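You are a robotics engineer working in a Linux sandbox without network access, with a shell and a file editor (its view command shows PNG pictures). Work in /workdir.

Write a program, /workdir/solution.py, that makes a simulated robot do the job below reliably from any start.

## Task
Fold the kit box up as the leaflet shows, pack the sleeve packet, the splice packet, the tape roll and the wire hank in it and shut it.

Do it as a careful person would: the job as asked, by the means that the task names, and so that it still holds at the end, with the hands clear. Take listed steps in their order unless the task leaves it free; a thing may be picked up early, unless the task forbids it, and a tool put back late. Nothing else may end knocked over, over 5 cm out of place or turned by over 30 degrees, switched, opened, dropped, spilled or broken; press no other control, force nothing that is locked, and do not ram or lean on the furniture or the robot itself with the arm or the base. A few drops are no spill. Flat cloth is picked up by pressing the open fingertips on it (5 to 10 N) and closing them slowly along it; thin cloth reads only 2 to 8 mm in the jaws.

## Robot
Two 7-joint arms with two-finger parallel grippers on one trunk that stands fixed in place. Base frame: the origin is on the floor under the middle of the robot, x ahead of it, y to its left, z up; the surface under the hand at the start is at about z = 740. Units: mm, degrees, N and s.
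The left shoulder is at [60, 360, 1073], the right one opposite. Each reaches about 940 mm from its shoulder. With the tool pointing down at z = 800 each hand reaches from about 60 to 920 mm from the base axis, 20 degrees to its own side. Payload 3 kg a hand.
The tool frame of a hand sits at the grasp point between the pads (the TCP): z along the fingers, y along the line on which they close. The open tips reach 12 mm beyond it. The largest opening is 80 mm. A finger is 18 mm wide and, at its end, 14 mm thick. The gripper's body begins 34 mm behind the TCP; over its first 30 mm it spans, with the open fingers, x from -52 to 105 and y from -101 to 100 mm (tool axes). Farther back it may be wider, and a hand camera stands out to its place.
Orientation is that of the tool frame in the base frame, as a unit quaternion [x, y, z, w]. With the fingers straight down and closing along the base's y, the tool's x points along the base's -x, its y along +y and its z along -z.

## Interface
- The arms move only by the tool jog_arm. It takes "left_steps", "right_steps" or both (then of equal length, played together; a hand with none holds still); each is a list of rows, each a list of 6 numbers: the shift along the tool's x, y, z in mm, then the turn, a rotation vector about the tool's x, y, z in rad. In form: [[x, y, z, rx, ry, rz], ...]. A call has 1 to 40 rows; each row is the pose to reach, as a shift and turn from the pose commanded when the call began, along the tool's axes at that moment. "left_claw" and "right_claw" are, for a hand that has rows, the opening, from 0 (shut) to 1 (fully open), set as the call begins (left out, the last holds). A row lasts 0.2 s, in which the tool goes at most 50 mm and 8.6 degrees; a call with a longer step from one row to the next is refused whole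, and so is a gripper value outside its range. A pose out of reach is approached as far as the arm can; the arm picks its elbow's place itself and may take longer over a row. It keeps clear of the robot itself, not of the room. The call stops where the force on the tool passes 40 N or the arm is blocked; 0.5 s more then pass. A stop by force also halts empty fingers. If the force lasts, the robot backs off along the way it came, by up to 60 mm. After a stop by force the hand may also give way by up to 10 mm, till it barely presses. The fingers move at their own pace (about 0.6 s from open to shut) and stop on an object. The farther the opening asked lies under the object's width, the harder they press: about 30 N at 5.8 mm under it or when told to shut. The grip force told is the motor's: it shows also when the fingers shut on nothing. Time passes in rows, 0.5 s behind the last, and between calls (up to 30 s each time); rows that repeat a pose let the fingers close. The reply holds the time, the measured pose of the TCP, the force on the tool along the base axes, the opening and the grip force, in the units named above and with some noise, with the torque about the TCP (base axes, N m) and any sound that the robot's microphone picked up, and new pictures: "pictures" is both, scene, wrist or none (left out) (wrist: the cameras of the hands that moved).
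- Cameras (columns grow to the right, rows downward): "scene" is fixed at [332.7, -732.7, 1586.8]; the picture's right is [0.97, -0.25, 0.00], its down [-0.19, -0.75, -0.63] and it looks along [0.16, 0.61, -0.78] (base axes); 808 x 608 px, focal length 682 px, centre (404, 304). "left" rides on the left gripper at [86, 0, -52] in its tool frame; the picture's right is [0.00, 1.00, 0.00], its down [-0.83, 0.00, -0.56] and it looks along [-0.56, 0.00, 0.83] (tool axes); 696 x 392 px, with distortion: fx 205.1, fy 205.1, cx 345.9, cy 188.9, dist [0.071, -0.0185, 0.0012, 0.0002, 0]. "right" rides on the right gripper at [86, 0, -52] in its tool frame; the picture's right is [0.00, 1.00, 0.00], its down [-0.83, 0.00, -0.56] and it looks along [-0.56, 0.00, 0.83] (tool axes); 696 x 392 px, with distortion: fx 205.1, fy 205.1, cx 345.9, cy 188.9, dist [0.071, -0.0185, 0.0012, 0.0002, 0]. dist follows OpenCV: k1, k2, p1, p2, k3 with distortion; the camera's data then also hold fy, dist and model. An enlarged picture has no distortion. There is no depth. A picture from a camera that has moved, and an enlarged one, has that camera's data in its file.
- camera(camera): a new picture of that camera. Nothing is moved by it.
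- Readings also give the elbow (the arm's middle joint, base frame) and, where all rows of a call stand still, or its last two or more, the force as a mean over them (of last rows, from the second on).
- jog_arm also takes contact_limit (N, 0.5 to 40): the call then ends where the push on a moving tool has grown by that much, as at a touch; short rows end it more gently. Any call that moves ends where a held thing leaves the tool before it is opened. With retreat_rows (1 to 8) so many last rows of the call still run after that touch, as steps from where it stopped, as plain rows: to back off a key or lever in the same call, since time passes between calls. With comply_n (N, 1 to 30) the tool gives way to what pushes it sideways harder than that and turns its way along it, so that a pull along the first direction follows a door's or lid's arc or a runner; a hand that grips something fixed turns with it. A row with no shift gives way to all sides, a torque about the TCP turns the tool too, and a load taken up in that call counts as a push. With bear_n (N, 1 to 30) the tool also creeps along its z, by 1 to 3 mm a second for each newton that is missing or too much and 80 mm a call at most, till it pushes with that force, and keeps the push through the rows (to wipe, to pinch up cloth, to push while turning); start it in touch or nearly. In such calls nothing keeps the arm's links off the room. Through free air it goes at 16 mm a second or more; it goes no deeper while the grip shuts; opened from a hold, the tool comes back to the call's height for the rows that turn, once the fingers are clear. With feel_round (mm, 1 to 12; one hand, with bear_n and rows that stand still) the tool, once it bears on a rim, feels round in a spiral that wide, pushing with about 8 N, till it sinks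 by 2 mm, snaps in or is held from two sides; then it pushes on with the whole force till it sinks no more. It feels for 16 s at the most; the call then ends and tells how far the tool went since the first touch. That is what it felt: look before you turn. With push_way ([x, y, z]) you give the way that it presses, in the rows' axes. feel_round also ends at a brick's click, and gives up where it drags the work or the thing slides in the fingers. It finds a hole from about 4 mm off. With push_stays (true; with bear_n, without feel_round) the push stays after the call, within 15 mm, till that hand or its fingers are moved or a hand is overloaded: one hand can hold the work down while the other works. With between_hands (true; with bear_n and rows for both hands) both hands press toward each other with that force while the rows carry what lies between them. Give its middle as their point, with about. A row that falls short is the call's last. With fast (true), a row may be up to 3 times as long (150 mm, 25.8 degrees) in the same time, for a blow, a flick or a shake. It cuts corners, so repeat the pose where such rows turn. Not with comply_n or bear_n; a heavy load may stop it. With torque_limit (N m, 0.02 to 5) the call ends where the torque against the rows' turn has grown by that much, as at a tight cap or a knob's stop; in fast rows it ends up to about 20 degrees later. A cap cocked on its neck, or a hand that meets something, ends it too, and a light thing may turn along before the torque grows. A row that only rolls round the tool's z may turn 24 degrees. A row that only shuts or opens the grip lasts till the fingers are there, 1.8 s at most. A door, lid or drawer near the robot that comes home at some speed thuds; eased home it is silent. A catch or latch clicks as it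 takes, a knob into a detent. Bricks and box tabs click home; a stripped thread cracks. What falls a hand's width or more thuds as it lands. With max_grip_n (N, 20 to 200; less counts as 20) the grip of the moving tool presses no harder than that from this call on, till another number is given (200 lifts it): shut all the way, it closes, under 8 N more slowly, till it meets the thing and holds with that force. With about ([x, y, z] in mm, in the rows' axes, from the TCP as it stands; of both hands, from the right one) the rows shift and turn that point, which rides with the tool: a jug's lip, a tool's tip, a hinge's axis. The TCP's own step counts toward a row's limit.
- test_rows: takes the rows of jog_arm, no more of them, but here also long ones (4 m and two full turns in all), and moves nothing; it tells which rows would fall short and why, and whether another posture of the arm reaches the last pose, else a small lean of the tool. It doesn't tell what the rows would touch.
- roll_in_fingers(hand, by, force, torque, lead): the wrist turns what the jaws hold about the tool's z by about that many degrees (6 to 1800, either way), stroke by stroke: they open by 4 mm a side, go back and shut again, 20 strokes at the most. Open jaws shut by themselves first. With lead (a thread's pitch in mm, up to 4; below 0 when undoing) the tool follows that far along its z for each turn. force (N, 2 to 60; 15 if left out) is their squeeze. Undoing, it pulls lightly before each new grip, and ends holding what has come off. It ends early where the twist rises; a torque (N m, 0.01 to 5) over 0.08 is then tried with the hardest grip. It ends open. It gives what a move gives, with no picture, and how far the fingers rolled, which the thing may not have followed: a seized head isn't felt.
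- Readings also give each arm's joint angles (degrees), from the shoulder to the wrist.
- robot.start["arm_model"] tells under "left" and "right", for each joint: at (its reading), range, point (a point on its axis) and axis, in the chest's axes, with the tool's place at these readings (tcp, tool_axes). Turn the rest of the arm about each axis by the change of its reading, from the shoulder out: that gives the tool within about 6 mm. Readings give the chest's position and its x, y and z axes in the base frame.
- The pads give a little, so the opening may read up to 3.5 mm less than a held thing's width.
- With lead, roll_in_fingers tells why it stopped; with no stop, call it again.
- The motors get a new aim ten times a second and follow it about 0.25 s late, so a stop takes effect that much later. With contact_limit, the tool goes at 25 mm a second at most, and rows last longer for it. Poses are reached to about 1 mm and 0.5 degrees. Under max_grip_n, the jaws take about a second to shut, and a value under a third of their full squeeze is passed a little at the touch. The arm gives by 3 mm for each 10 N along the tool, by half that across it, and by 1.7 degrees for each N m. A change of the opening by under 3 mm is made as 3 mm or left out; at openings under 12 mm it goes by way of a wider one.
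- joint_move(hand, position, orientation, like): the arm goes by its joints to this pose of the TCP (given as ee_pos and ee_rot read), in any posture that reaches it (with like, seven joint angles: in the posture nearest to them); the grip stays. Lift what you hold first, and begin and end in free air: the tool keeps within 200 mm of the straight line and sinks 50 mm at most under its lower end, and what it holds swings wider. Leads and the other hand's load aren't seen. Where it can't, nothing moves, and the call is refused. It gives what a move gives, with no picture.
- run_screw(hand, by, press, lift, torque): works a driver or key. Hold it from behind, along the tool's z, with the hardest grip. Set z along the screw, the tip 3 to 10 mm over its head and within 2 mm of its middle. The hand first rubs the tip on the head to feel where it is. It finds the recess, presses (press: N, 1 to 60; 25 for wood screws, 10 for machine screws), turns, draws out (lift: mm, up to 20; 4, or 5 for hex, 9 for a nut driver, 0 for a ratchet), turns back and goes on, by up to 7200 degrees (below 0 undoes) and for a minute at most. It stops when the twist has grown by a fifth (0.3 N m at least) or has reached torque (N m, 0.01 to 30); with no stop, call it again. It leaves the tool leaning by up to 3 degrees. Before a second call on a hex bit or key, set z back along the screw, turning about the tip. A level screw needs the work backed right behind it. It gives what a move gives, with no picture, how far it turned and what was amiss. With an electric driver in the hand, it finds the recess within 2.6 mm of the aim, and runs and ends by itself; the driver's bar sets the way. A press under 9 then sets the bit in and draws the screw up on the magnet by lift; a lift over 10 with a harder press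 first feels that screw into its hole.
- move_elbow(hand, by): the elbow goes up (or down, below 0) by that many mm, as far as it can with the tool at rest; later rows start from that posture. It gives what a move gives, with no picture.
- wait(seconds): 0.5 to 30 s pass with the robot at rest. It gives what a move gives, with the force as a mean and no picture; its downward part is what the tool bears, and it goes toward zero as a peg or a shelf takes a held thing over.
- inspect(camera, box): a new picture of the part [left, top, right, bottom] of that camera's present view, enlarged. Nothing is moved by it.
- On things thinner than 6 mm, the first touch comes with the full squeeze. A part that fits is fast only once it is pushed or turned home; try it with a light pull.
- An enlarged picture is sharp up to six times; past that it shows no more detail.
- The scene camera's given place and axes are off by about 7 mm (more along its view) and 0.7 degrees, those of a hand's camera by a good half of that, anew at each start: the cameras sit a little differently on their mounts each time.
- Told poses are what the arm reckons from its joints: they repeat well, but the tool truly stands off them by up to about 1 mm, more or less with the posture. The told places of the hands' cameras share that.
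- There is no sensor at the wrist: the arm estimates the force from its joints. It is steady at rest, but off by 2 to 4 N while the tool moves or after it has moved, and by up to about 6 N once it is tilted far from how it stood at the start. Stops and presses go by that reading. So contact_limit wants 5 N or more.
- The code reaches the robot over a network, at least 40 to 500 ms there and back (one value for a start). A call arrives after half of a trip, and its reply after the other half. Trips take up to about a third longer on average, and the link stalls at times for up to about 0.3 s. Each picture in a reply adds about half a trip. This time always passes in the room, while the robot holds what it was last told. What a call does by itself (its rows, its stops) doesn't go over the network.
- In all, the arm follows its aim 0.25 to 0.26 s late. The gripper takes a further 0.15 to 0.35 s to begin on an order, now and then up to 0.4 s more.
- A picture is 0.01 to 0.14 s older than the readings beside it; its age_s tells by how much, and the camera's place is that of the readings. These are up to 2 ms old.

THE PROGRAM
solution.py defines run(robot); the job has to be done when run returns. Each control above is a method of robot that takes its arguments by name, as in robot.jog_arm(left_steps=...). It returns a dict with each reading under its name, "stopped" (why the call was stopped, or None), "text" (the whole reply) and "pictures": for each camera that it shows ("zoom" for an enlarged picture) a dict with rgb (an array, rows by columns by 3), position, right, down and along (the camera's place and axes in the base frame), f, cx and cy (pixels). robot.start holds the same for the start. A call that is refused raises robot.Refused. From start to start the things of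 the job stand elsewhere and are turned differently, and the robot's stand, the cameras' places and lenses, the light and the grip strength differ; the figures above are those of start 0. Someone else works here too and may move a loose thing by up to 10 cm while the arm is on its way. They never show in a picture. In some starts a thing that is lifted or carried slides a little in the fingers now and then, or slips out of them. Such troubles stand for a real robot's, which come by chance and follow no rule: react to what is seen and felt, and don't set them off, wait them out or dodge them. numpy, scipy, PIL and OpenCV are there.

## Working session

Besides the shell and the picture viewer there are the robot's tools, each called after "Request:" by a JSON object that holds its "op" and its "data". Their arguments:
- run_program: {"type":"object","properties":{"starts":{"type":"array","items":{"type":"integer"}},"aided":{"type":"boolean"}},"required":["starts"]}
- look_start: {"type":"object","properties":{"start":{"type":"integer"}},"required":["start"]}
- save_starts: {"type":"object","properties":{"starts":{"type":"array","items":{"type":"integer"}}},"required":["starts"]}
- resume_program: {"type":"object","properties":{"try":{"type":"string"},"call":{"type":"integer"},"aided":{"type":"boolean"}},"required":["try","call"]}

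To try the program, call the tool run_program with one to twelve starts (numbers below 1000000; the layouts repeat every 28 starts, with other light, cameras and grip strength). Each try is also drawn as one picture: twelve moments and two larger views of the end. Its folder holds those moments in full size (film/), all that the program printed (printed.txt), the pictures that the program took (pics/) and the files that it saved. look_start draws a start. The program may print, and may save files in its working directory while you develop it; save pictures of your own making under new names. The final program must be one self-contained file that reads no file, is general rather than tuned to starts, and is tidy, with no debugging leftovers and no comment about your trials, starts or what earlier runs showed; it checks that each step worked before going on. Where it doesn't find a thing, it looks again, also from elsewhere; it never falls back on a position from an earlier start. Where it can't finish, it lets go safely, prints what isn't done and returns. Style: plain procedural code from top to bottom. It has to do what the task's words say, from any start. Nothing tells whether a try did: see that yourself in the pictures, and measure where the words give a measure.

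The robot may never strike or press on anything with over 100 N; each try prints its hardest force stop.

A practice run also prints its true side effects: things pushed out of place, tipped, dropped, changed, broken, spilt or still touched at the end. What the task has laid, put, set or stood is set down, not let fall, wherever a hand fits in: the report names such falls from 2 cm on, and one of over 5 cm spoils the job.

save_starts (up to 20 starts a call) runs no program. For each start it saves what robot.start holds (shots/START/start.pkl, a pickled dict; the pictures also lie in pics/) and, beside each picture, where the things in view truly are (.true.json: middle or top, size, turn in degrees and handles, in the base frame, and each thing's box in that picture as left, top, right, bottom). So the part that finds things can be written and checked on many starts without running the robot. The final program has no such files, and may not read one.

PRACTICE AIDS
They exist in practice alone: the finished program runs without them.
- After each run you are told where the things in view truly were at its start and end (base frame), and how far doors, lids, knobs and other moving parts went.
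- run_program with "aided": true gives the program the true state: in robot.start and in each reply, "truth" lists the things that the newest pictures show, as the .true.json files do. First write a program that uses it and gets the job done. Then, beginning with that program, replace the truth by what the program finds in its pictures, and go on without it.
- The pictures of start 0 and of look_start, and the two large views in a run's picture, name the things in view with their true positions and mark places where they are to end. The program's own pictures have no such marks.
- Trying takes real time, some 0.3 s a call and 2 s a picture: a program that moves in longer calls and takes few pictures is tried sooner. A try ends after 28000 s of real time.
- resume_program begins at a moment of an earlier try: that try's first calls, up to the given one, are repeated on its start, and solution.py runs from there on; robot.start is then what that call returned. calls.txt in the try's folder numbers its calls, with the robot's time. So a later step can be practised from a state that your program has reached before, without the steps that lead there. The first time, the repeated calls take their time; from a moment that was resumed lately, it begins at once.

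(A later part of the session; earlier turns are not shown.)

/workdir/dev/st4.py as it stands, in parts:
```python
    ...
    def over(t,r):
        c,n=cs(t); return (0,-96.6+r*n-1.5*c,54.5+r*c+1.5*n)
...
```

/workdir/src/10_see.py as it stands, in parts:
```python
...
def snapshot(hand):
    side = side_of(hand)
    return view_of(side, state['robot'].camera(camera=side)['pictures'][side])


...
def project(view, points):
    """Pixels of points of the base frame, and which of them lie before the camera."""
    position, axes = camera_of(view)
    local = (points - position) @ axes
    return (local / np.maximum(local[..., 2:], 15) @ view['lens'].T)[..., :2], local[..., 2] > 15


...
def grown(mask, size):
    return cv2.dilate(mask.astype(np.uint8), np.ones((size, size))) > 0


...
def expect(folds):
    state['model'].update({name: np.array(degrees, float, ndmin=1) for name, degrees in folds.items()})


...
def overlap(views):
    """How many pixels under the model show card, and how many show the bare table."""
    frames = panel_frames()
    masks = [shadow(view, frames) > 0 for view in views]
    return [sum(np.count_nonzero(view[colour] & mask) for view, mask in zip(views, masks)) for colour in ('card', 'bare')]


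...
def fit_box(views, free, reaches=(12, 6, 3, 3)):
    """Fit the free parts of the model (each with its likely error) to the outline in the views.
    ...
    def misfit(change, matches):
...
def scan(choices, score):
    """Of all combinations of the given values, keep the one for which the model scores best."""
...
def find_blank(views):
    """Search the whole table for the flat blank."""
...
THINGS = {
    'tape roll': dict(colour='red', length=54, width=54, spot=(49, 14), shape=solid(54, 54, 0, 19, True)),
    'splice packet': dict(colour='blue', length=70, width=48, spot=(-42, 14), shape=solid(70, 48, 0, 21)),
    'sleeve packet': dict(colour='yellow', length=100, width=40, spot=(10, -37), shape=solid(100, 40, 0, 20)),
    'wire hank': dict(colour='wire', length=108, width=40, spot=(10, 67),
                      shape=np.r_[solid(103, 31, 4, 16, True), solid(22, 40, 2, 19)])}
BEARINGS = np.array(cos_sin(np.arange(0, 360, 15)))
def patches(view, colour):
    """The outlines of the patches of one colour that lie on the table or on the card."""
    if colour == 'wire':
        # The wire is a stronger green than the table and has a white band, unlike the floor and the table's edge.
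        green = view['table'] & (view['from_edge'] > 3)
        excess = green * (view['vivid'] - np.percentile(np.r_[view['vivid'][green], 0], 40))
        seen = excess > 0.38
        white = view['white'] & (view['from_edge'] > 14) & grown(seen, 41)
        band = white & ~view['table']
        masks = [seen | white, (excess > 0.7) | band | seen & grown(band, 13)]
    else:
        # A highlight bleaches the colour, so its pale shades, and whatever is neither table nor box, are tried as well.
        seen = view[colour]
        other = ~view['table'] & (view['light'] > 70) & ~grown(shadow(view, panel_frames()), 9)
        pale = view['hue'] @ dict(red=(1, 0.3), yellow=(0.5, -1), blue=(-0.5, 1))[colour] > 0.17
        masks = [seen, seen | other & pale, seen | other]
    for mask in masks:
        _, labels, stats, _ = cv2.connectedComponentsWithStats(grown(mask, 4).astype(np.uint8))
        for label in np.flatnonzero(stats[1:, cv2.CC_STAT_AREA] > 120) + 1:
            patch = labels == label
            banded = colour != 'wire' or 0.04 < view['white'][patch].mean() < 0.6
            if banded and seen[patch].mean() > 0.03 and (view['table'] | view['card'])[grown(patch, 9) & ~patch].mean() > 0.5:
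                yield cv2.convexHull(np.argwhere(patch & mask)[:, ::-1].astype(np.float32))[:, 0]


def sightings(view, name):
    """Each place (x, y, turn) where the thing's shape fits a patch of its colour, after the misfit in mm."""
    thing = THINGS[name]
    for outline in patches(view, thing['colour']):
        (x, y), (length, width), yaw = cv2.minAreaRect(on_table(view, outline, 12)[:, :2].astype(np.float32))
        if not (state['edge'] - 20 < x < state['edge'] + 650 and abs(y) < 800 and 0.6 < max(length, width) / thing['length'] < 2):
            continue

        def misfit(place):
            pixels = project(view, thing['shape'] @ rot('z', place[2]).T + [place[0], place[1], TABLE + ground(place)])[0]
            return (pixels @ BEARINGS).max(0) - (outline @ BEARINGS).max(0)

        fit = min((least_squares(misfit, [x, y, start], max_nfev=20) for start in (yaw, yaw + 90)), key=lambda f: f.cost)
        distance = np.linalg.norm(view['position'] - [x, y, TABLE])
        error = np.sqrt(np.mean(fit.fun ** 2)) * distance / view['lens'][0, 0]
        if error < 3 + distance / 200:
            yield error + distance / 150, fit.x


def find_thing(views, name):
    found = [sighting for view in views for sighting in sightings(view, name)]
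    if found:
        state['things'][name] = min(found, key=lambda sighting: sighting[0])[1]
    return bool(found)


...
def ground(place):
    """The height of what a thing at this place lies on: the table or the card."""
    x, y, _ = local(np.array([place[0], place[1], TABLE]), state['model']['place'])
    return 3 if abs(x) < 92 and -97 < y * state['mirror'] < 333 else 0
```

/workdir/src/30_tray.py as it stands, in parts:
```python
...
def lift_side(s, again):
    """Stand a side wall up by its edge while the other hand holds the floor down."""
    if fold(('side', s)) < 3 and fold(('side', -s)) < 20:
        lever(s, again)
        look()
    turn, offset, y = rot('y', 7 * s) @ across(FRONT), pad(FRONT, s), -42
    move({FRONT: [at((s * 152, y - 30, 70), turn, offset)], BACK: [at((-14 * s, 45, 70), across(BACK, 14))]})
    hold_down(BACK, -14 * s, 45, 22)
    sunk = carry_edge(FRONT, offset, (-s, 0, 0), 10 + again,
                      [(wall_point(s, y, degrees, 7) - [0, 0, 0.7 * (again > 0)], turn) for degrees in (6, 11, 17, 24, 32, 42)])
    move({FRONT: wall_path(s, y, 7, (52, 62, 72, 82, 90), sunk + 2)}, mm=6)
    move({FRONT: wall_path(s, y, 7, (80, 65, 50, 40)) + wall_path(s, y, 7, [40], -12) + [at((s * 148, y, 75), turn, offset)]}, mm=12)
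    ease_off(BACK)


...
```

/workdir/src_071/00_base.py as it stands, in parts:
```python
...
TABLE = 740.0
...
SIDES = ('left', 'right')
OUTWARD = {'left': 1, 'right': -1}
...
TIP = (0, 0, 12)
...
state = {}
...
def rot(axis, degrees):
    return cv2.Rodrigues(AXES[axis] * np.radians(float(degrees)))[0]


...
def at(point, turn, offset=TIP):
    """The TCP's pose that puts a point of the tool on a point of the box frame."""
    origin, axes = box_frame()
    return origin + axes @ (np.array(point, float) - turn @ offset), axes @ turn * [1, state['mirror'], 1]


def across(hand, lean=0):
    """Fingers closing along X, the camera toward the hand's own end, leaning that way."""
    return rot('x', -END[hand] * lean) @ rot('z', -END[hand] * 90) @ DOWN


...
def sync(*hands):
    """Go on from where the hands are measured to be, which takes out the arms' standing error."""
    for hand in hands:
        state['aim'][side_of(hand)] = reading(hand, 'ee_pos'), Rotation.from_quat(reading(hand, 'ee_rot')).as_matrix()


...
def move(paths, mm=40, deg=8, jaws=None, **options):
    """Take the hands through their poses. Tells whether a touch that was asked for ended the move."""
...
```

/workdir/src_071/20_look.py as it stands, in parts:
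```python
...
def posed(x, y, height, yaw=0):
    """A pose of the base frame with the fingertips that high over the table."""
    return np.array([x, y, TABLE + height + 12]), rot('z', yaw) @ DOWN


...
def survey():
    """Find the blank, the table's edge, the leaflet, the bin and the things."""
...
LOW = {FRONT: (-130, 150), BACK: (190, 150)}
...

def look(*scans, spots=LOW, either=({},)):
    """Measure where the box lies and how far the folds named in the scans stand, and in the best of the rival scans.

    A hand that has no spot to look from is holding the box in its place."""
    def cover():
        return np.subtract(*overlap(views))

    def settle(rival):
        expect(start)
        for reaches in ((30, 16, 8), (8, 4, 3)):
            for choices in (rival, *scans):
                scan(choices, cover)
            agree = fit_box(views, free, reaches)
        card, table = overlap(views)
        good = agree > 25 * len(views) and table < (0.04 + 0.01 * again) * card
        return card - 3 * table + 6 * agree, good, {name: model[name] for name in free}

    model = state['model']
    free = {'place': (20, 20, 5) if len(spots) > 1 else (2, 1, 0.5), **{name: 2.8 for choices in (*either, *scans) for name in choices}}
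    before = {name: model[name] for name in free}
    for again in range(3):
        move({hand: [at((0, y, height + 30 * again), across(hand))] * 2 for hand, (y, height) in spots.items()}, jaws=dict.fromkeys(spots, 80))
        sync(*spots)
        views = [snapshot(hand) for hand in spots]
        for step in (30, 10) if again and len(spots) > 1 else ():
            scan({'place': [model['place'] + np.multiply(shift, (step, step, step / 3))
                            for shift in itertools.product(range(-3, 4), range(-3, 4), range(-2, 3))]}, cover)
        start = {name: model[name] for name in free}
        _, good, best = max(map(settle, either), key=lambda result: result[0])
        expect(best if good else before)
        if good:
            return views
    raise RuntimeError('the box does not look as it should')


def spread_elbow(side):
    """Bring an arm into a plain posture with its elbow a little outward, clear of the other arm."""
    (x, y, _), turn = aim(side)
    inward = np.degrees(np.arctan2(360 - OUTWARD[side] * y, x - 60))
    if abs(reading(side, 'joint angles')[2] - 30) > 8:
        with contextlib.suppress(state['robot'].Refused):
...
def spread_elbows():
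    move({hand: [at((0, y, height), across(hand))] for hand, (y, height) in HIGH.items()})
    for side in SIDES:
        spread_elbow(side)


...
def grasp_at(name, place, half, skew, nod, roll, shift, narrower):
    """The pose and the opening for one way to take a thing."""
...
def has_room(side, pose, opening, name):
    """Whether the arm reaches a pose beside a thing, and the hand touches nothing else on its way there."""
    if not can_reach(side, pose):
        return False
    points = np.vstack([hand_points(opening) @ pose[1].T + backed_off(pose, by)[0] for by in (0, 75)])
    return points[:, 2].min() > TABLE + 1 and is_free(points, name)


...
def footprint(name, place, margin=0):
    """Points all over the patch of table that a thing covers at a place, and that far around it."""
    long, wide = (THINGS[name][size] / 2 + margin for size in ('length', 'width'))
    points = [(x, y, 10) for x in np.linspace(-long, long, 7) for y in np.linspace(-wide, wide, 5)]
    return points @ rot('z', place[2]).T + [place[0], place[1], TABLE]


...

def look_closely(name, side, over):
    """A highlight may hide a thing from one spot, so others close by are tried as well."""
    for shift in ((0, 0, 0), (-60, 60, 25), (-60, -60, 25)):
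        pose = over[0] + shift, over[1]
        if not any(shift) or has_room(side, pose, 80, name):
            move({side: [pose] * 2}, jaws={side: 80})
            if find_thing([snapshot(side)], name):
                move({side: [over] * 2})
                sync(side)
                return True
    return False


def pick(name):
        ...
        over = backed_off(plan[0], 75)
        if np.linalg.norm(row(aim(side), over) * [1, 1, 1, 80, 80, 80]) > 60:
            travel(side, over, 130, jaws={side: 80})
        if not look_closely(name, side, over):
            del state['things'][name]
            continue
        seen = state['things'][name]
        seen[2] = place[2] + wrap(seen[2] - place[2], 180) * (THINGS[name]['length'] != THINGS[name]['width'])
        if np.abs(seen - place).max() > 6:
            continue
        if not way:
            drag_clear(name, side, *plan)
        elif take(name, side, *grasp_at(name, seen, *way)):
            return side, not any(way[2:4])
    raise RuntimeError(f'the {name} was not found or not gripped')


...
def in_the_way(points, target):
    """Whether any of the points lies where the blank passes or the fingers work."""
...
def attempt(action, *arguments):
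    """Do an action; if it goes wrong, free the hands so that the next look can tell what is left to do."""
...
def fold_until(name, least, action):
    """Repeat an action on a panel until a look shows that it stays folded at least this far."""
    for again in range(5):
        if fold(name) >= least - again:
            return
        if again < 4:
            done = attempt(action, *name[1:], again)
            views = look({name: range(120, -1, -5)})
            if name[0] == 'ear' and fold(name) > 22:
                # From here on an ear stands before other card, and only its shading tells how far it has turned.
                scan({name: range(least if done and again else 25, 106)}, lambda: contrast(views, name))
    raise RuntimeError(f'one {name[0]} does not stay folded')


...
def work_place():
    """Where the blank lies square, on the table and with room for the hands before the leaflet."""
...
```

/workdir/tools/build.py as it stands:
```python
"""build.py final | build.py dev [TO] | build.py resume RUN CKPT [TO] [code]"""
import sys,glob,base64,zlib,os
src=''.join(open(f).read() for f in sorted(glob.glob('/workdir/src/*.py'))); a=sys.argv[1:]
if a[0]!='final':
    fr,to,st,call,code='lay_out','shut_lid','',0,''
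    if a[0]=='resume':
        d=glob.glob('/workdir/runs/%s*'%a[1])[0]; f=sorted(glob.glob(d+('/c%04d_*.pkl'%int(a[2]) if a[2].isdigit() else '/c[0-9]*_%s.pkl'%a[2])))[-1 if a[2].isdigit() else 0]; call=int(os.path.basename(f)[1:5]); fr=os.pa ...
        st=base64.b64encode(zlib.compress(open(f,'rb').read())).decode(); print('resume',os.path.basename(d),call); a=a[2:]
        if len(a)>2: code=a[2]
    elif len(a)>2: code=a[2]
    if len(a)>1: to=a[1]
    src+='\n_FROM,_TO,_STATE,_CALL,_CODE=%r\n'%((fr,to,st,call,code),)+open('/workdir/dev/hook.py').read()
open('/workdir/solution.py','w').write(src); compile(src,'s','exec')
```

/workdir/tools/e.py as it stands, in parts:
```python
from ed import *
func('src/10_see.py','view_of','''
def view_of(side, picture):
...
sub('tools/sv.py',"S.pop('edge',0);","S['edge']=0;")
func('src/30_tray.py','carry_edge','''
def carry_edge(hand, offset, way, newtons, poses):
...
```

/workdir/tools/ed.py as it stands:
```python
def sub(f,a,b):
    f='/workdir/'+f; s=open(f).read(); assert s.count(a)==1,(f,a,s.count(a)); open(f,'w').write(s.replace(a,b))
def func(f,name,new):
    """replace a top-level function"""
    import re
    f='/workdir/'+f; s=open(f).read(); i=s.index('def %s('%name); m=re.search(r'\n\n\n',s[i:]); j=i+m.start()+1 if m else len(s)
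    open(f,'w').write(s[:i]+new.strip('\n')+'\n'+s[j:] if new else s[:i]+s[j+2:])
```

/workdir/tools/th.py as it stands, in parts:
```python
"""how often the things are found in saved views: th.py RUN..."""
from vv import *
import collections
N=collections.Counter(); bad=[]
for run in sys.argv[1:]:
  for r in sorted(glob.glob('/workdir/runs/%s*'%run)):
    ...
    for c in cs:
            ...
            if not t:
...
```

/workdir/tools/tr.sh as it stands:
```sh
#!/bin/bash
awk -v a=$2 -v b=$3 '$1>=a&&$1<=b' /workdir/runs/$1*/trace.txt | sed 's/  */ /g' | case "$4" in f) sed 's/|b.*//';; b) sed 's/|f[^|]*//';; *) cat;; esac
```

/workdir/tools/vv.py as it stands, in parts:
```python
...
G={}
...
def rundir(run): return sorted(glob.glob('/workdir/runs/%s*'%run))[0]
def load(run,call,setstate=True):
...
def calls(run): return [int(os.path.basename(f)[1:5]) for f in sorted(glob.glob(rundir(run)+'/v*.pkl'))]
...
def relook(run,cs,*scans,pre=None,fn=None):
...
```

View /workdir/view/s.png

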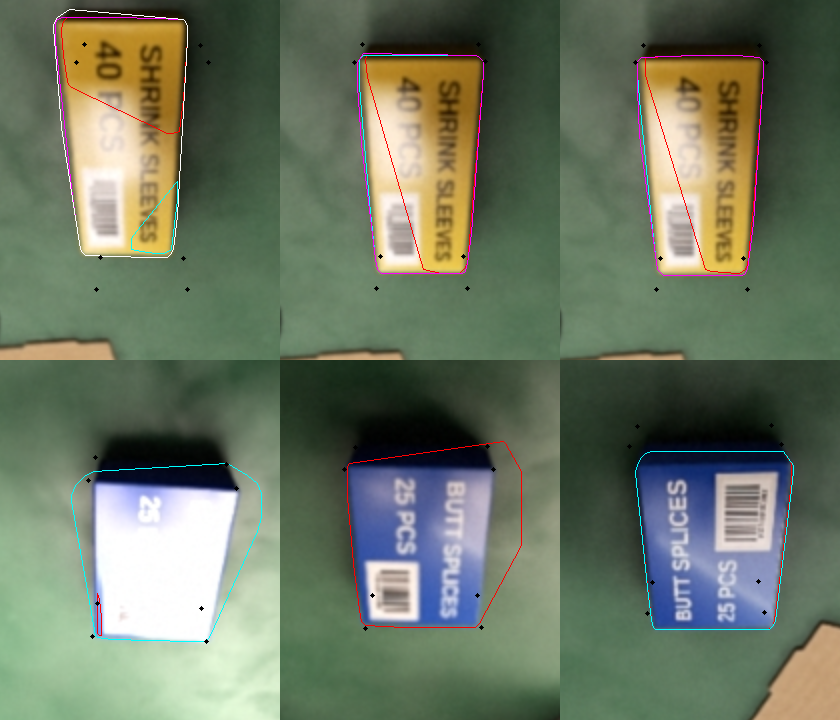

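```bash
cd /workdir/tools; python - <<'E'
from ed import *
f='src/10_see.py'
sub(f,"masks = [seen, seen | other & pale, seen | other]","masks = [seen, seen | other & pale, seen | other & (pale | (view['light'] > 250)), seen | other]")
sub(f,"[grown(patch, 9) & ~patch].mean() > 0.5","[grown(patch, 15) & ~patch].mean() > 0.3")
sub(f,'''        def misfit(place):
            pixels = project(view, thing['shape'] @ rot('z', place[2]).T + [place[0], place[1], TABLE + ground(place)])[0]
            return (pixels @ BEARINGS).max(0) - (outline @ BEARINGS).max(0)

        fit = min((least_squares(misfit, [x, y, start], max_nfev=20) for start in (yaw, yaw + 90)), key=lambda f: f.cost)
''','''        def misfit(guess):
            # The last unknown is how far the camera sits off along its view.
            middle = [guess[0], guess[1], TABLE + ground(guess)] + guess[3] * view['axes'][:, 2]
            pixels = project(view, thing['shape'] @ rot('z', guess[2]).T + middle)[0]
            return np.r_[(pixels @ BEARINGS).max(0) - (outline @ BEARINGS).max(0), 0.7 * guess[3]]

        fit = min((least_squares(misfit, [x, y, start, 0], max_nfev=20) for start in (yaw, yaw + 90)), key=lambda f: f.cost)
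''')
sub(f,"yield error + distance / 150, fit.x","yield error + distance / 150, fit.x[:3]")
E
python cl.py; time python th.py 071_start120 067_start61 066_start113 | tr '\n' ' ' | cut -c1-2500
```

```text
tape roll 27 max [2.  4.4 0.  2.5] med [0.8 1.1 0.  1.8]
splice packet 34 max [8.8 5.4 1.3 3.1] med [1.8 1.  0.4 2. ]
sleeve packet 31 max [2.8 3.5 1.7 2.5] med [1.  1.  0.2 1.7]
wire hank 41 max [6.9 3.8 1.5 2.6] med [2.  0.9 0.6 2.2]
[('066113', 8, 'tape', [2.0, 4.0]), ('066113', 24, 'spli', [-3.0, -5.0]), ('066149', 36, 'wire', [-7.0, -4.0]), ('067114', 22, 'spli', [-9.0, -3.0]), ('067119', 35, 'wire', [-6.0, -1.0]), ('06761', 399, 'spli', 'miss'), ('06861', 396, 'spli', 'miss'), ('06861', 401, 'spli', 'miss'), ('06961', 396, 'spli', 'miss'), ('07061', 398, 'spli', 'miss'), ('071120', 456, 'spli', [5.0, 0.0]), ('071154', 28, 'spli', [6.0, -1.0]), ('071154', 35, 'spli', [6.0, -2.0]), ('071154', 38, 'spli', [5.0, -1.0]), ('071154', 54, 'wire', [5.0, -2.0]), ('074186', 12, 'slee', 'fit3.2'), ('074186', 24, 'slee', 'fit3.3'), ('074186', 33, 'slee', 'fit3.1'), ('074186', 42, 'slee', 'fit3.3'), ('074186', 51, 'wire', 'fit3.0'), ('074186', 85, 'slee', 'fit3.2'), ('074186', 94, 'slee', 'fit3.1')]
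tape roll {'near': (8, 0), 'far': (99, 159)} splice packet {'near': (7, 1), 'far': (95, 132)} sleeve packet {'near': (3, 1), 'far': (97, 165)} wire hank {'near': (6, 4), 'far': (64, 192)} ('071_start120', 9, 'wire hank', 'miss') ('071_start120', 437, 'wire hank', 'miss') ('071_start120', 456, 'splice packet', [4.0, 3.0]) ('067_start61', 391, 'splice packet', [1.0, 4.0]) ('067_start61', 399, 'splice packet', 'miss') ('066_start113', 8, 'tape roll', [4.0, -3.0]) ('066_start113', 10, 'tape roll', [3.0, -3.0]) ('066_start113', 24, 'splice packet', [1.0, 6.0]) ('066_start113', 56, 'tape roll', [-4.0, 24.0]) ('066_start113', 388, 'wire hank', 'miss') ('066_start113', 390, 'wire hank', 'miss') 
real	0m46.319s
user	1m15.676s
sys	0m2.668s
```

```bash
cd /workdir/tools; python - <<'E'
from ed import *
f='src/20_look.py'
func(f,'look','''def look(*scans, spots=LOW, either=({},)):
    """Measure where the box lies and how far the folds named in the scans stand, and in the best of the rival scans.

    A hand that has no spot to look from is holding the box in its place."""
    def cover():
        return np.subtract(*overlap(views))

    def settle(start, rival):
        expect(start)
        for reaches in ((30, 16, 8), (8, 4, 3)):
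            for choices in (rival, *scans):
                scan(choices, cover)
            agree = fit_box(views, free, reaches)
        card, table = overlap(views)
        return dict(score=card - 3 * table + 6 * agree, agree=agree / len(views), stray=table / (card + 1), parts=parts())

    def parts():
        return {name: model[name] for name in free}

    def best_of(fits):
        return max(fits, key=lambda fit: fit['score'])

    model, loose = state['model'], len(spots) > 1
    free = {'place': (20, 20, 5) if loose else (2, 1, 0.5), **{name: 2.8 for choices in (*either, *scans) for name in choices}}
    before = parts()
    for again in range(3):
        move({hand: [at((0, y, height + 30 * again), across(hand))] * 2 for hand, (y, height) in spots.items()}, jaws=dict.fromkeys(spots, 80))
        sync(*spots)
        views = [snapshot(hand) for hand in spots]
        best = best_of(settle(before, rival) for rival in either)
        for start in (before, best['parts']):
            if loose and (best['agree'] < 105 or best['stray'] > 0.01):
                # The box may have been moved.
                expect(start)
                for step in (30, 10):
                    scan({'place': [model['place'] + np.multiply(shift, (step, step, step / 3))
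                                    for shift in itertools.product(range(-3, 4), range(-3, 4), range(-2, 3))]}, cover)
                moved = parts()
                best = best_of([best] + [settle(moved, rival) for rival in either])
        good = best['agree'] > 25 and best['stray'] < 0.04 + 0.01 * again
        expect(best['parts'] if good else before)
        if good:
            return views
    raise RuntimeError('the box does not look as it should')
''')
func(f,'look_closely','''def look_closely(name, side, over):
    """A highlight may hide a thing from one spot, so others close by are tried as well."""
    others = [(over[0] + (x, y, 25), over[1]) for x, y in ((-60, 60), (-60, -60), (60, 60), (60, -60), (0, 70), (0, -70))]
    for pose in [over] + [pose for pose in others if has_room(side, pose, 80, name)][:3]:
        move({side: [pose] * 2}, jaws={side: 80})
        if find_thing([snapshot(side)], name):
            move({side: [over] * 2})
            sync(side)
            return True
    return False
''')
sub(f,'''        if np.abs(seen - place).max() > 6:
            continue
''','''        if np.abs(seen - place).max() > (16 if way and has_room(side, *grasp_at(name, seen, *way), name) else 6):
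            continue
''')
sub('src/30_tray.py',"(52, 62, 72, 82, 90), sunk + 2)","(52, 62, 72, 82, 90), min(sunk, 4) + 2)")
E
python - <<'E'
from vv import *
import time
t=time.time(); relook('074_start191',(151,152),{('side',-1):range(120,-1,-5)}); print(time.time()-t)
print('sunk for TIP x', [ (x, round(float(G['wall_point'](1,0,42,7)[0]-40*np.cos(np.radians(7))-x),1)) for x in (91,87,82,78.5,64.5)])
# jumps of things between saved truths
import collections
for r in sorted(glob.glob('/workdir/runs/0[5-7]*')):
    last={}
    for f in sorted(glob.glob(r+'/v*.pkl')):
        d=pickle.load(open(f,'rb'))
        for t in d['truth'] or []:
            n=t['name']
            if n in G['THINGS'] and n in d['state'].get('things',{}):
                e=np.linalg.norm(d['state']['things'][n][:2]-t['centre'][:2]); 
                if n in last and e>25 and np.linalg.norm(last[n]-t['centre'][:2])>8: print(f[14:],n,round(e),last[n].round(),np.round(t['centre']))
            last[n]=np.array(t['centre'][:2])
E
```

```text
074_start191 (151, 152) [553.1 -69.    9.6] {('side', -1): np.float64(46.9)} 0.3% left 4
1.3885936737060547
sunk for TIP x [(91, 0.9), (87, 4.9), (82, 9.9), (78.5, 13.4), (64.5, 27.4)]Traceback (most recent call last):
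  File "<stdin>", line 16, in <module>
KeyError: 'centre'
```

```bash
cd /workdir/tools; python - <<'E'
from ed import *
sub('src/30_tray.py',"min(sunk, 4) + 2","min(sunk, 10) + 2")
f='src/20_look.py'
func(f,'lay_out','''def lies_off(tolerance):
    return (abs(state['model']['place'] - work_place()) > tolerance).any()


def make_room():
    """Shift one thing that is in the way, or else bring the blank to its place. Tells whether either was needed."""
    target = work_place()
    for name, place in state['things'].items():
        if in_the_way(footprint(name, place), target):
            attempt(shift_thing, name, target)
            return True
    if lies_off((8, 20, 2.5)):
        attempt(carry_blank, target)
        return True
    return False


def look_around():
    x, y, _ = work_place()
    move({side: [posed(x - 60, y + 80 * state['mirror'] + 230 * OUTWARD[side], 300)] * 2 for side in SIDES}, jaws=dict.fromkeys(SIDES, 80))
    views = [snapshot(side) for side in SIDES]
    for name in THINGS:
        find_thing(views, name)
    return views


def keep_in_place():
    """Bring the half folded blank back if it has been moved."""
    for _ in range(5):
        if lies_off((20, 45, 7)):
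            look_around()
            make_room()
            spread_elbows()
            look()


def lay_out():
    survey()
    for _ in range(12):
        if not make_room() and attempt(calibrate):
            return
        if not find_blank(look_around()):
            survey()
    raise RuntimeError('the blank could not be laid square and clear')
''')
sub(f,'''        if again < 4:
            done = attempt''','''        if again < 4:
            if name[0] != 'wing':
                keep_in_place()
            done = attempt''')
E
python - <<'E'
from vv import *
for r in sorted(glob.glob('/workdir/runs/0[5-7]*')):
    last={}
    for f in sorted(glob.glob(r+'/v*.pkl')):
        d=pickle.load(open(f,'rb'))
        for t in d['truth'] or []:
            n=t['name']
            if n in G['THINGS'] and n in d['state'].get('things',{}):
                e=np.linalg.norm(d['state']['things'][n][:2]-t['centre'][:2]); 
                if n in last and e>25 and np.linalg.norm(last[n]-t['centre'][:2])>8: print(f[14:],n,round(e),last[n].round(),np.round(t['centre']))
                last[n]=np.array(t['centre'][:2])
E
sed -n '/^def find_blank/,/^def find_leaflet/p' ../src/10_see.py; cd ..; for s in 184 185 187 189; do echo == $s; grep -E "FAIL|STOP.*limit|SHORT|lift_front|MISS|drag| 1  *$| 2  *$|press_lid" runs/074_start$s/log.txt | grep -v "find_thing" | cut -c1-150; done
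```

```text
050_start3/v0045.pkl wire hank 79 [468. 340.] [550. 359. 750.]
055_start12/v0014.pkl sleeve packet 90 [ 488. -335.] [ 417. -388.  750.]
062_start50/v0027.pkl wire hank 65 [493. 312.] [498. 378. 750.]
067_start112/v0573.pkl sleeve packet 36 [ 539. -110.] [ 537. -148.  753.]
067_start112/v0573.pkl splice packet 36 [480. -59.] [ 479. -102.  753.]
067_start112/v0573.pkl tape roll 41 [578. -60.] [ 577. -102.  752.]
067_start112/v0573.pkl wire hank 56 [540.  -8.] [539. -56. 753.]
071_start154/v0035.pkl splice packet 57 [ 690. -369.] [ 629. -370.  750.]
def find_blank(views):
    """Search the whole table for the flat blank."""
    evidence = from_above(views, 'card') - from_above(views, 'table')
    spots = []
    for yaw in range(-90, 270, 4):
        shape = stencil([part['corners'] for part in PANELS.values()], rot('z', yaw), 84)
        spots.append((*best_spot(evidence, 2 * shape - cv2.dilate(shape, np.ones((9, 9)))), yaw))
    score, x, y, yaw = max(spots)
    state['mirror'] = 1 if yaw < 90 else -1
    state['model']['place'] = np.array([x, y, wrap(yaw, 180)])
    return score > 0.5 and fit_box(views, {'place': (20, 20, 5)}, (12, 8, 8)) > 30


def find_leaflet(views):
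== 184
244  476 lift_front  
259  511   STOP row 4 (right hand): passed its limit at 44 N (the r
259  511   FAIL roll_front RuntimeError('a move was stopped: stopped in row 4 (right hand): the force on the tool passed its limit at 44 N (the readin
383  769 twist_wing 1  
== 185
263  568 lift_front  
284  614 lift_front  
353  785 twist_wing 1  
536 1230   FAIL prop_lid RuntimeError('the left jaws do not hold what they should')  |f [0.1 -85.8 61.3] F[-2 -3 16] w50.8 |b [0.1 349.9 34.9] F[-10 1
== 187
263  470 lift_front  
333  618 twist_wing 1  
== 189
257  510 lift_front  
328  667 twist_wing 1  
```

```bash
cd /workdir; sed -n '/turn_ears_in/,/lock_front/p' runs/074_start184/log.txt | cut -c1-130; grep "look  ear\|bend_side" -A0 runs/074_start184/log.txt | cut -c10-40 | tr '\n' ' '; echo; bash tools/tr.sh 074_start184 253 260 f; sed -n '/ pack  /,$p' runs/074_start185/log.txt | cut -c1-190;  bash tools/tr.sh 074_start185 512 540 | grep -v "press\|hold_down\|look" | cut -c1-130
```

```text
229  442 turn_ears_in  
244  476 lift_front  
247  479 look   front :18 wall t:9 inner :-1 side-1:85 side+1:83 n277 0.1% 
259  511   STOP row 4 (right hand): passed its limit at 44 N (the r
259  511   FAIL roll_front RuntimeError('a move was stopped: stopped in row 4 (right hand): the force on the tool passed its limit
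262  519 let_go  
265  522 look   front :52 wall t:7 inner :48 side-1:85 side+1:83 n249 0.3% 
282  564 roll_front  
315  619 snap_tabs  
320  625 look   front :51 wall t:52 inner :40 side-1:85 side+1:83 n273 0.2% 
332  652   STOP row 4 (right hand): the held thing left the tool; t
339  670   STOP row 5 (right hand): the held thing left the tool; t
340  671 roll_front  
350  691   SOUND heard: click, click
355  698 snap_tabs  
360  704 look   front :91 wall t:83 inner :98 side-1:90 side+1:89 n276 0.2% 
363  712 grip_tray w9.8 
363  712 lock_front  
bend_side 1 0    bend_side -1 0    look  ear+1-1:93 n281 0.1%   look  ear-1-1:95 n290 0.1%   look  ear+1+1:118 n293 0.1%   look  ear-1+1:118 n304 0.1%  
253 500 roll_front |f [-0.0 -147.6 82.0] F[-1 -1 0] w49.8 
254 502 roll_front |f [-0.4 -135.2 84.5] F[1 0 2] w49.8 
255 505 roll_front |f [0.3 -87.0 64.0] F[0 -5 4] w49.0 
256 507 roll_front |f [0.8 -75.9 60.2] F[1 -5 7] w49.0 
257 508 roll_front |f [0.8 -76.4 57.9] F[-1 2 11] w46.6 
258 509 roll_front |f [0.8 -77.4 56.0] F[-2 2 21] w43.8 
259 511 roll_front |f [1.2 -76.4 55.9] F[-3 2 21] w43.4 
260 512 let_go |f [1.6 -76.0 56.4] F[0 1 5] w43.0 
510 1164 pack  
526 1208 prop_lid  
529 1212 look  flap:85 n251 0.1% 
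536 1230   FAIL prop_lid RuntimeError('the left jaws do not hold what they should')  |f [0.1 -85.8 61.3] F[-2 -3 16] w50.8 |b [0.1 349.9 34.9] F[-10 10 27] w0.0
539 1239 let_go  
542 1243 look  flap:50 n268 0.3% 
555 1285 prop_lid  
558 1288 look  flap:50 n247 1.8% 
571 1337 crease_lid  
574 1342 look  flap:58 n153 0.7% 
577 1351 grip_tray w9.6 
599 1412 tuck  
602 1416 look  flap:86 n327 0.4% 
605 1421 look   back w:92 lid:94 flap:90 n276 0.3% 
605 1421 shut_lid  
512 1169 spread_elbow |f [-0.5 -169.7 300.1] F[2 -1 0] w79.7 |b [-0.3 301.1 300.5] F[-2 1 0] w80.0
513 1170 spread_elbow |f [-0.5 -169.7 300.1] F[1 -2 0] w79.7 |b [-0.7 300.8 300.3] F[-2 1 1] w80.0
514 1174 prop_lid |f [-0.7 -169.5 300.2] F[1 -1 -1] w79.7 |b [0.4 368.5 74.9] F[1 -1 0] w41.5
519 1184 prop_lid |f [-0.2 -86.0 61.6] F[-3 -3 16] w49.6 |b [-0.5 343.2 26.4] F[-1 1 -1] w41.5
520 1185 pinch |f [0.0 -86.0 61.5] F[-1 -3 15] w49.9 |b [-0.5 344.8 26.8] F[-1 3 0] w2.5
521 1192 prop_lid |f [-0.1 -86.0 57.2] F[1 -1 2] w49.6 |b [-0.6 104.8 257.3] F[-1 1 -2] w2.2
522 1198 prop_lid |f [0.0 -86.1 57.1] F[1 -2 1] w49.6 |b [-0.6 104.9 257.1] F[-1 0 -2] w2.2
523 1202 prop_lid |f [0.0 -85.9 57.7] F[1 -1 6] w49.6 |b [-0.4 291.9 155.7] F[0 0 -1] w2.2
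524 1206 prop_lid |f [0.0 -86.0 57.6] F[1 -1 6] w49.6 |b [-0.4 289.5 220.4] F[-1 1 -1] w49.9
525 1207 leave_tray |f [-0.4 -90.6 71.3] F[2 -3 2] w49.6 |b [-0.5 289.4 220.0] F[-1 1 -1] w49.9
526 1208 leave_tray |f [-0.1 -250.0 85.1] F[1 -1 1] w49.6 |b [-0.4 289.5 219.9] F[-3 -1 -1] w49.9
530 1218 prop_lid |f [2.2 -165.6 299.5] F[0 -3 0] w79.7 |b [0.6 369.5 74.5] F[-2 2 -1] w39.7
535 1228 prop_lid |f [0.2 -85.8 61.2] F[-3 -2 17] w50.8 |b [0.1 344.8 29.9] F[-2 -1 10] w40.6
536 1230 pinch |f [0.1 -85.8 61.3] F[-2 -3 16] w50.8 |b [0.1 349.9 34.9] F[-10 10 27] w0.0
537 1231 let_go |f [0.2 -85.8 61.2] F[-2 -3 16] w50.8 |b [0.1 349.8 34.9] F[-8 10 27] w0.0
538 1235 free_hand |f [0.1 -170.5 120.9] F[0 -3 2] w71.0 |b [0.6 345.1 26.4] F[-2 3 1] w0.0
539 1239 free_hand |f [0.3 -170.6 120.8] F[1 -3 2] w71.0 |b [0.6 431.9 120.8] F[1 -1 -1] w20.1
```

```bash
cd /workdir; ls runs/074_start184/*lock* runs/074_start185/*shut* | xargs -n1 basename | tr '\n' ' '; python tools/build.py resume 074_start184 247 lock_front; python tools/vv.py o 074_start185/509 074_start185/528 074_start185/529 074_start185/542; for r in 074_start184 074_start187 074_start189 071_start146 071_start120 071_start127 071_start136; do n=$(grep " prop_lid" runs/$r/trace.txt | head -2 | tail -1 | cut -d' ' -f1);  bash tools/tr.sh $r $((n+1)) $((n+2)) | cut -c1-150; done
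```

```text
c0229_lock_front.pkl c0247_lock_front.pkl c0265_lock_front.pkl c0320_lock_front.pkl c0360_lock_front.pkl c0510_shut_lid.pkl c0513_shut_lid.pkl c0529_shut_lid.pkl c0542_shut_lid.pkl c0558_shut_lid.pkl c0574_shut_lid.pkl resume 074_start184 247
559 1137 pinch |f [0.2 -85.8 62.2] F[-3 0 15] w49.8 |b [1.2 344.9 27.2] F[0 1 0] w2.6
560 1143 prop_lid |f [0.5 -85.6 62.2] F[-3 0 16] w49.9 |b [0.1 105.3 256.3] F[4 0 3] w2.6
501 952 pinch |f [0.4 -85.6 62.0] F[0 0 13] w49.0 |b [-0.3 344.8 26.8] F[-1 2 -2] w2.9
502 959 prop_lid |f [1.1 -85.6 62.0] F[2 -1 13] w49.0 |b [-0.7 105.0 256.3] F[-2 0 -3] w2.9
495 1031 pinch |f [0.4 -86.1 61.9] F[-4 0 12] w49.6 |b [-0.1 345.9 25.9] F[0 0 -1] w2.9
496 1037 prop_lid |f [1.0 -86.1 61.9] F[-2 2 11] w49.6 |b [0.0 106.0 256.1] F[-4 -1 -1] w2.9
488 981 pinch L=-1 Fl=60 d[2 -1 0] |f [-0.1 -86.3 61.8] F[-4 -2 15] w49.5 |b [-0.4 345.5 26.6] F[0 1 0] w2.5
489 987 prop_lid L=11 Fl=44 d[2 -1 0] |f [0.4 -86.9 61.9] F[-3 -1 15] w49.8 |b [-0.0 105.9 256.7] F[2 2 0] w2.2
517 1023 pinch d[-1 -1 -0] |f [0.2 -85.8 62.1] F[-2 2 13] w51.5 |b [-1.0 345.7 25.8] F[-2 1 1] w2.2
518 1029 prop_lid L=11 Fl=44 d[0 -1 -0] |f [0.6 -86.0 62.1] F[-1 3 13] w51.5 |b [-1.2 106.0 256.8] F[-3 2 2] w2.2
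498 957 pinch Fl=58 d[1 -0 0] |f [0.2 -86.4 61.9] F[-5 2 16] w50.1 |b [-0.7 344.7 26.7] F[1 -2 -1] w2.9
499 964 prop_lid L=8 Fl=43 d[2 -0 0] |f [1.0 -86.2 61.9] F[-3 2 15] w50.1 |b [-0.1 105.4 256.0] F[4 2 -3] w2.9
490 990 pinch d[0 -0 -1] |f [-0.2 -86.2 61.5] F[-3 -5 16] w49.6 |b [1.1 345.4 26.1] F[4 7 -2] w2.9
491 996 prop_lid L=10 Fl=43 d[0 -0 0] |f [0.1 -86.3 61.5] F[-2 -5 16] w49.6 |b [-0.0 105.4 255.3] F[3 2 -4] w2.9
```

View /workdir/view/s.png

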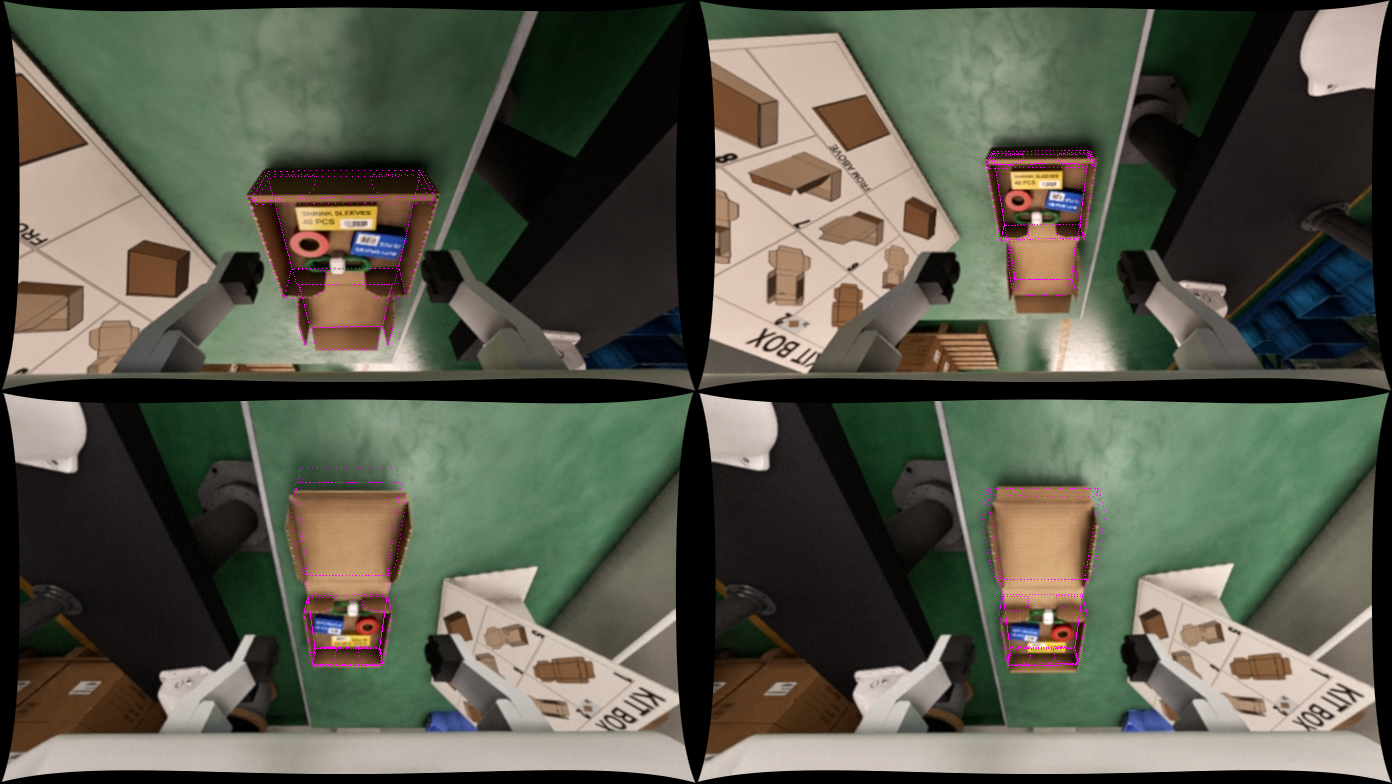

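Request:
{"op": "resume_program", "data": {"try": "074_start184", "call": 247, "aided": true}}

```text
start 184: the program ran to its end; ended at 576 s after 48 calls; force stops 0; side effects: wj box front is still touched; wj box inner is still touched; picture: runs/075_start184/film.png
truly, at the start (base frame, mm): kit box middle [515.0, 94.0, 741.0], turned 12.0 degrees; sleeve packet middle [411.0, -319.0, 750.0], turned 10.0 degrees; kit box inside top [515.0, 96.0, 743.0], turned 12.0 degrees; splice packet middle [628.0, -355.0, 750.0], turned 29.0 degrees; tape roll middle [636.0, 483.0, 749.0], turned 86.0 degrees; wire hank middle [401.0, 576.0, 750.0], turned 78.0 degrees; kit box right lid wing middle [568.0, 357.0, 741.0], turned to 0.0 degrees (shut 90.0, open 0.0); kit box right back ear middle [604.0, 239.0, 741.0], turned to 0.0 degrees (shut 90.0, open 0.0); leaflet middle [797.0, -26.0, 873.0], turned -99.0 degrees; kit box lid middle [463.0, 330.0, 741.0], turned to 0.0 degrees (shut 90.0, open 0.0); kit box back wall middle [489.0, 215.0, 741.0], turned to -0.0 degrees (shut 90.0, open 0.0); kit box lid flap middle [439.0, 441.0, 741.0], turned to 0.0 degrees (shut 90.0, open 0.0); kit box inner wall middle [554.0, -84.0, 741.0], turned to -0.0 degrees (shut 90.0, open 0.0); kit box right side middle [630.0, 120.0, 741.0], turned to 0.0 degrees (shut 90.0, open 0.0); kit box wall top middle [548.0, -55.0, 741.0], turned to -0.0 degrees (shut 90.0, open 0.0); kit box right front ear middle [657.0, 0.0, 741.0], turned to -0.0 degrees (shut 90.0, open 0.0)
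truly, at the end (base frame, mm): kit box middle [472.0, -79.0, 742.0], turned 0.0 degrees; sleeve packet middle [412.0, -440.0, 750.0], turned 0.0 degrees; kit box inside top [472.0, -78.0, 743.0], turned 0.0 degrees; splice packet middle [628.0, -355.0, 750.0], turned 29.0 degrees; tape roll middle [636.0, 483.0, 749.0], turned 86.0 degrees; wire hank middle [401.0, 576.0, 750.0], turned 78.0 degrees; kit box wall top middle [472.0, -173.0, 794.0], turned to 90.9 degrees (shut 90.0, open 0.0); kit box inner wall middle [472.0, -170.0, 768.0], turned to 89.5 degrees (shut 90.0, open 0.0); kit box front wall middle [472.0, -176.0, 768.0], turned to 89.5 degrees (shut 90.0, open 0.0); kit box left front ear middle [410.0, -173.0, 768.0], turned to 89.6 degrees (shut 90.0, open 0.0); kit box right front ear middle [535.0, -172.0, 768.0], turned to 89.6 degrees (shut 90.0, open 0.0); kit box left side middle [380.0, -80.0, 768.0], turned to 89.4 degrees (shut 90.0, open 0.0); kit box right side middle [564.0, -79.0, 768.0], turned to 89.4 degrees (shut 90.0, open 0.0); kit box lid middle [471.0, 162.0, 742.0], turned to 0.0 degrees (shut 90.0, open 0.0); kit box back wall middle [472.0, 44.0, 742.0], turned to 0.0 degrees (shut 90.0, open 0.0); kit box left back ear middle [409.0, 14.0, 768.0], turned to 89.1 degrees (shut 90.0, open 0.0)
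truly, parts that move: kit box right lid wing turns from 90 (shut) to 0 (open) degrees: 0 at the start, 0 to 2.5 on the way, 1.3 at the end; kit box right back ear turns from 90 (shut) to 0 (open) degrees: 0 at the start, -5.9 to 147.5 on the way, 86.1 at the end; kit box lid turns from 90 (shut) to 0 (open) degrees: 0 at the start, -0.1 to 1.1 on the way, 0 at the end; kit box back wall turns from 90 (shut) to 0 (open) degrees: -0 at the start, -1.1 to 8.5 on the way, 0 at the end; kit box lid flap turns from 90 (shut) to 0 (open) degrees: 0 at the start, 0 to 0.2 on the way, 0.1 at the end; kit box inner wall turns from 90 (shut) to 0 (open) degrees: -0 at the start, -0 to 103.1 on the way, 89.5 at the end; kit box right side turns from 90 (shut) to 0 (open) degrees: 0 at the start, 0 to 138.4 on the way, 89.4 at the end; kit box wall top turns from 90 (shut) to 0 (open) degrees: -0 at the start, -0 to 96.2 on the way, 90.9 at the end
```

```bash
cd /workdir; bash tools/tr.sh 075_start184 254 263 f | cut -c1-120; cd tools; python - <<'E'
from vv import *
for c in (529,542,558,574):
    d=load('074_start185',c+ (13 if c==529 else 16 if c<574 else 28)); m=d['state']['model']; print(c,m['place'].round(1),[round(float(m[k][0])) for k in('back wall','lid','flap')])
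D=[load('074_start185',c) for c in (528,529)]; V=[d['view'] for d in D]; m=G['state']['model']; p=m['place'].copy(); print(p)
for B in (0,10,15,20,25,30):
    G['expect']({'place':p,'back wall':B,'lid':0,'flap':58}); n=G['fit_box'](V,{'place':(20,20,5),'back wall':2.8,'lid':2.8,'flap':2.8},(8,4,3)); c,t=G['overlap'](V)
    print(B,m['place'].round(1),[round(G['fold'](k)) for k in('back wall','lid','flap')],n,c,t,c-3*t+6*n)
E
cd ..; grep -h -A1 "prop_lid" runs/06[67]*/log.txt runs/071*/log.txt | grep prop_lid | sed 's/.*prop_lid//;s/d\[.*//' | tr '\n' ';'
```

```text
254 501 roll_front F=77 T=6 I=5 B=2 d[1 -2 0] tilt2 |f [-0.3 -147.2 81.4] F[1 -2 -1] w49.8 
255 502 roll_front Rf=89 F=85 d[1 -2 0] |f [-0.4 -135.7 84.5] F[1 1 0] w49.8 
256 505 roll_front Lf=114 Rf=105 F=92 T=59 I=14 B=-0 d[2 -2 0] |f [0.1 -86.8 64.0] F[1 -4 4] w49.0 
257 507 roll_front Rf=106 I=21 d[2 -2 0] |f [0.9 -76.2 60.4] F[2 -5 6] w49.0 
258 508 roll_front Lf=99 Rf=105 F=90 T=64 I=25 d[2 -2 0] |f [1.0 -76.2 56.3] F[4 3 7] w47.2 
259 510 roll_front Ls=85 Lf=95 I=35 d[2 -2 0] |f [1.0 -77.4 51.8] F[1 3 9] w44.8 
260 511 roll_front Rf=96 T=65 I=48 d[2 -2 0] |f [0.9 -77.9 42.6] F[2 -1 6] w43.2 
261 513 roll_front Ls=87 Lf=94 Rf=94 T=70 I=61 d[2 -2 0] |f [0.9 -80.9 32.5] F[2 -2 8] w36.6 
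262 514 roll_front Lf=90 Rf=90 F=88 I=76 d[3 -3 -1] |f [1.8 -85.8 24.5] F[2 0 0] w33.8 
263 516 roll_front Lf=93 Rf=93 F=90 d[3 -3 -1] |f [1.4 -83.5 20.4] F[4 -6 8] w34.6 
529 [ 5.035e+02 -7.930e+01  4.000e-01] [15, -8, 85]
542 [ 5.046e+02 -1.119e+02  5.000e-01] [0, -1, 50]
558 [ 504.9 -112.9    0.6] [18, 3, 50]
574 [ 5.049e+02 -1.127e+02  4.000e-01] [49, 47, 58]
[504.03631635 -74.91970098   0.71122154]
0 [ 5.036e+02 -8.000e+01  4.000e-01] [8, 6, 56] 394 26834 59 29021
10 [ 5.035e+02 -7.990e+01  4.000e-01] [11, 3, 57] 400 26841 55 29076
15 [ 5.035e+02 -8.000e+01  4.000e-01] [11, 3, 57] 400 26841 63 29052
20 [ 5.035e+02 -7.990e+01  4.000e-01] [12, 1, 58] 406 26840 58 29102
25 [ 5.035e+02 -7.980e+01  4.000e-01] [17, -5, 59] 394 26842 119 28849
30 [ 5.035e+02 -8.010e+01  4.000e-01] [22, -8, 51] 311 26833 602 26893
  B=24 ;  B=22 ;  I=90 B=23 ;  L=-1 ;  T=91 I=88 B=25 ;  I=89 B=26 ;  I=89 B=23 ;  B=23 ;  B=25 ;  B=26 ;  B=25 ;  B=23 ;  I=89 B=24 ;
```

```bash
cd /workdir; grep -h " look   n" runs/06[67]*/log.txt runs/071*/log.txt | sed 's/.*d\[//;s/\].*//' | sort | uniq -c | sort -rn | awk '{printf "%s:(%s,%s,%s) ",$1,$2,$3,$4}'; echo; cd tools; python - <<'E'
from vv import *
last=None
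for c in calls('074_start185'):
    if 330<c<530:
        p=pickle.load(open(rundir('074_start185')+'/v%04d.pkl'%c,'rb'))['state']['model']
        s=(p['place'].round(1).tolist(),[round(float(p[k][0])) for k in('back wall','lid','flap',('wing',-1),('wing',1))])
        if s!=last: print(c,s)
        last=s
E
```

```text
346 ([502.5, -80.0, 0.0], [0, 0, 0, 0, 0])
355 ([502.1, -76.7, 0.5], [33, -1, -1, 1, 57])
370 ([502.5, -80.0, 0.0], [31, 0, 0, 57, 57])
392 ([501.7, -77.0, 0.4], [31, -2, 58, 56, 57])
412 ([502.3, -76.3, 0.6], [-2, 3, 56, 57, 56])
430 ([503.3, -76.4, 0.8], [-2, 3, 56, 57, 89])
437 ([504.2, -75.0, 0.7], [-2, 3, 56, 87, 89])
457 ([504.0, -74.8, 0.7], [-2, 3, 56, 87, 89])
477 ([504.0, -74.9, 0.7], [-2, 3, 56, 87, 89])
497 ([504.0, -75.2, 0.7], [-2, 3, 56, 87, 89])
528 ([504.0, -74.9, 0.7], [-2, 3, 56, 87, 89])
```

```bash
cd /workdir; for r in runs/06[67]* runs/071*; do echo $(basename $r | sed 's/_start/ /') $(grep -E "calibrate|look  ear-1\+1|look +back w.*wing|look  wing-1|look +n[0-9]" $r/log.txt | sed 's/.* d\[/[/;s/ tilt.*//;s/-0/0/g' | tr ' ' ',' | head -7); done
```

```text
066 113 [1,0,0] [1,1,0] [1,2,0] [0,2,0] [0,2,0] [1,-1,1] [1,0,1]
066 149 [2,1,0] [2,0,0] [1,-2,0] [2,-2,0] [1,-1,-1] [2,0,0] [2,0,0]
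066 50 [0,0,0] [-1,0,0] [-1,1,0] [0,0,0] [-1,0,0] [0,1,0] [0,0,0]
066 61 [0,0,0]
067 112 [-1,-2,0] [0,-2,0] [0,-3,0] [-1,-2,-1] [-1,-2,0] [-1,-3,0] [-1,-3,0]
067 114 [-1,0,0] [0,0,-1] [-2,-3,0] [-2,-2,0] [-1,-2,0] [0,0,-1] [0,0,-1]
067 116 [0,1,0] [-1,0,0] [0,-1,-1] [-1,-2,0] [-1,-1,0] [0,-1,0] [0,-1,0]
067 119 [0,1,0] [0,0,0] [0,-2,0] [0,-1,0] [0,-1,0] [0,0,0] [0,-1,0]
067 146
067 61 [0,-1,0] [1,-1,0] [1,-2,0] [0,-1,0] [0,-1,0] [1,-1,1] [1,-1,1]
071 120 [-1,-1,0] [0,-1,0] [-2,-2,0] [-1,-2,0] [-2,0,0] [0,-1,0] [0,-1,0]
071 123 [0,1,0] [0,0,0] [0,-1,0] [0,-1,0] [0,-1,0] [0,0,0] [0,0,0]
071 127 [1,0,0] [1,0,0] [1,-2,0] [1,-2,0] [1,-2,0] [1,0,0] [1,0,0]
071 136 [0,1,0] [1,1,0] [0,-1,0] [-1,0,-1] [-1,0,-1] [0,0,-1] [0,0,-1]
071 146 [1,0,0] [1,-1,0] [3,-1,0] [2,0,0] [2,-1,0] [2,-1,0] [2,0,0]
071 154 [1,1,0] [1,1,0] [1,-1,0] [1,0,0] [1,-1,0] [1,0,0] [1,0,0]
```

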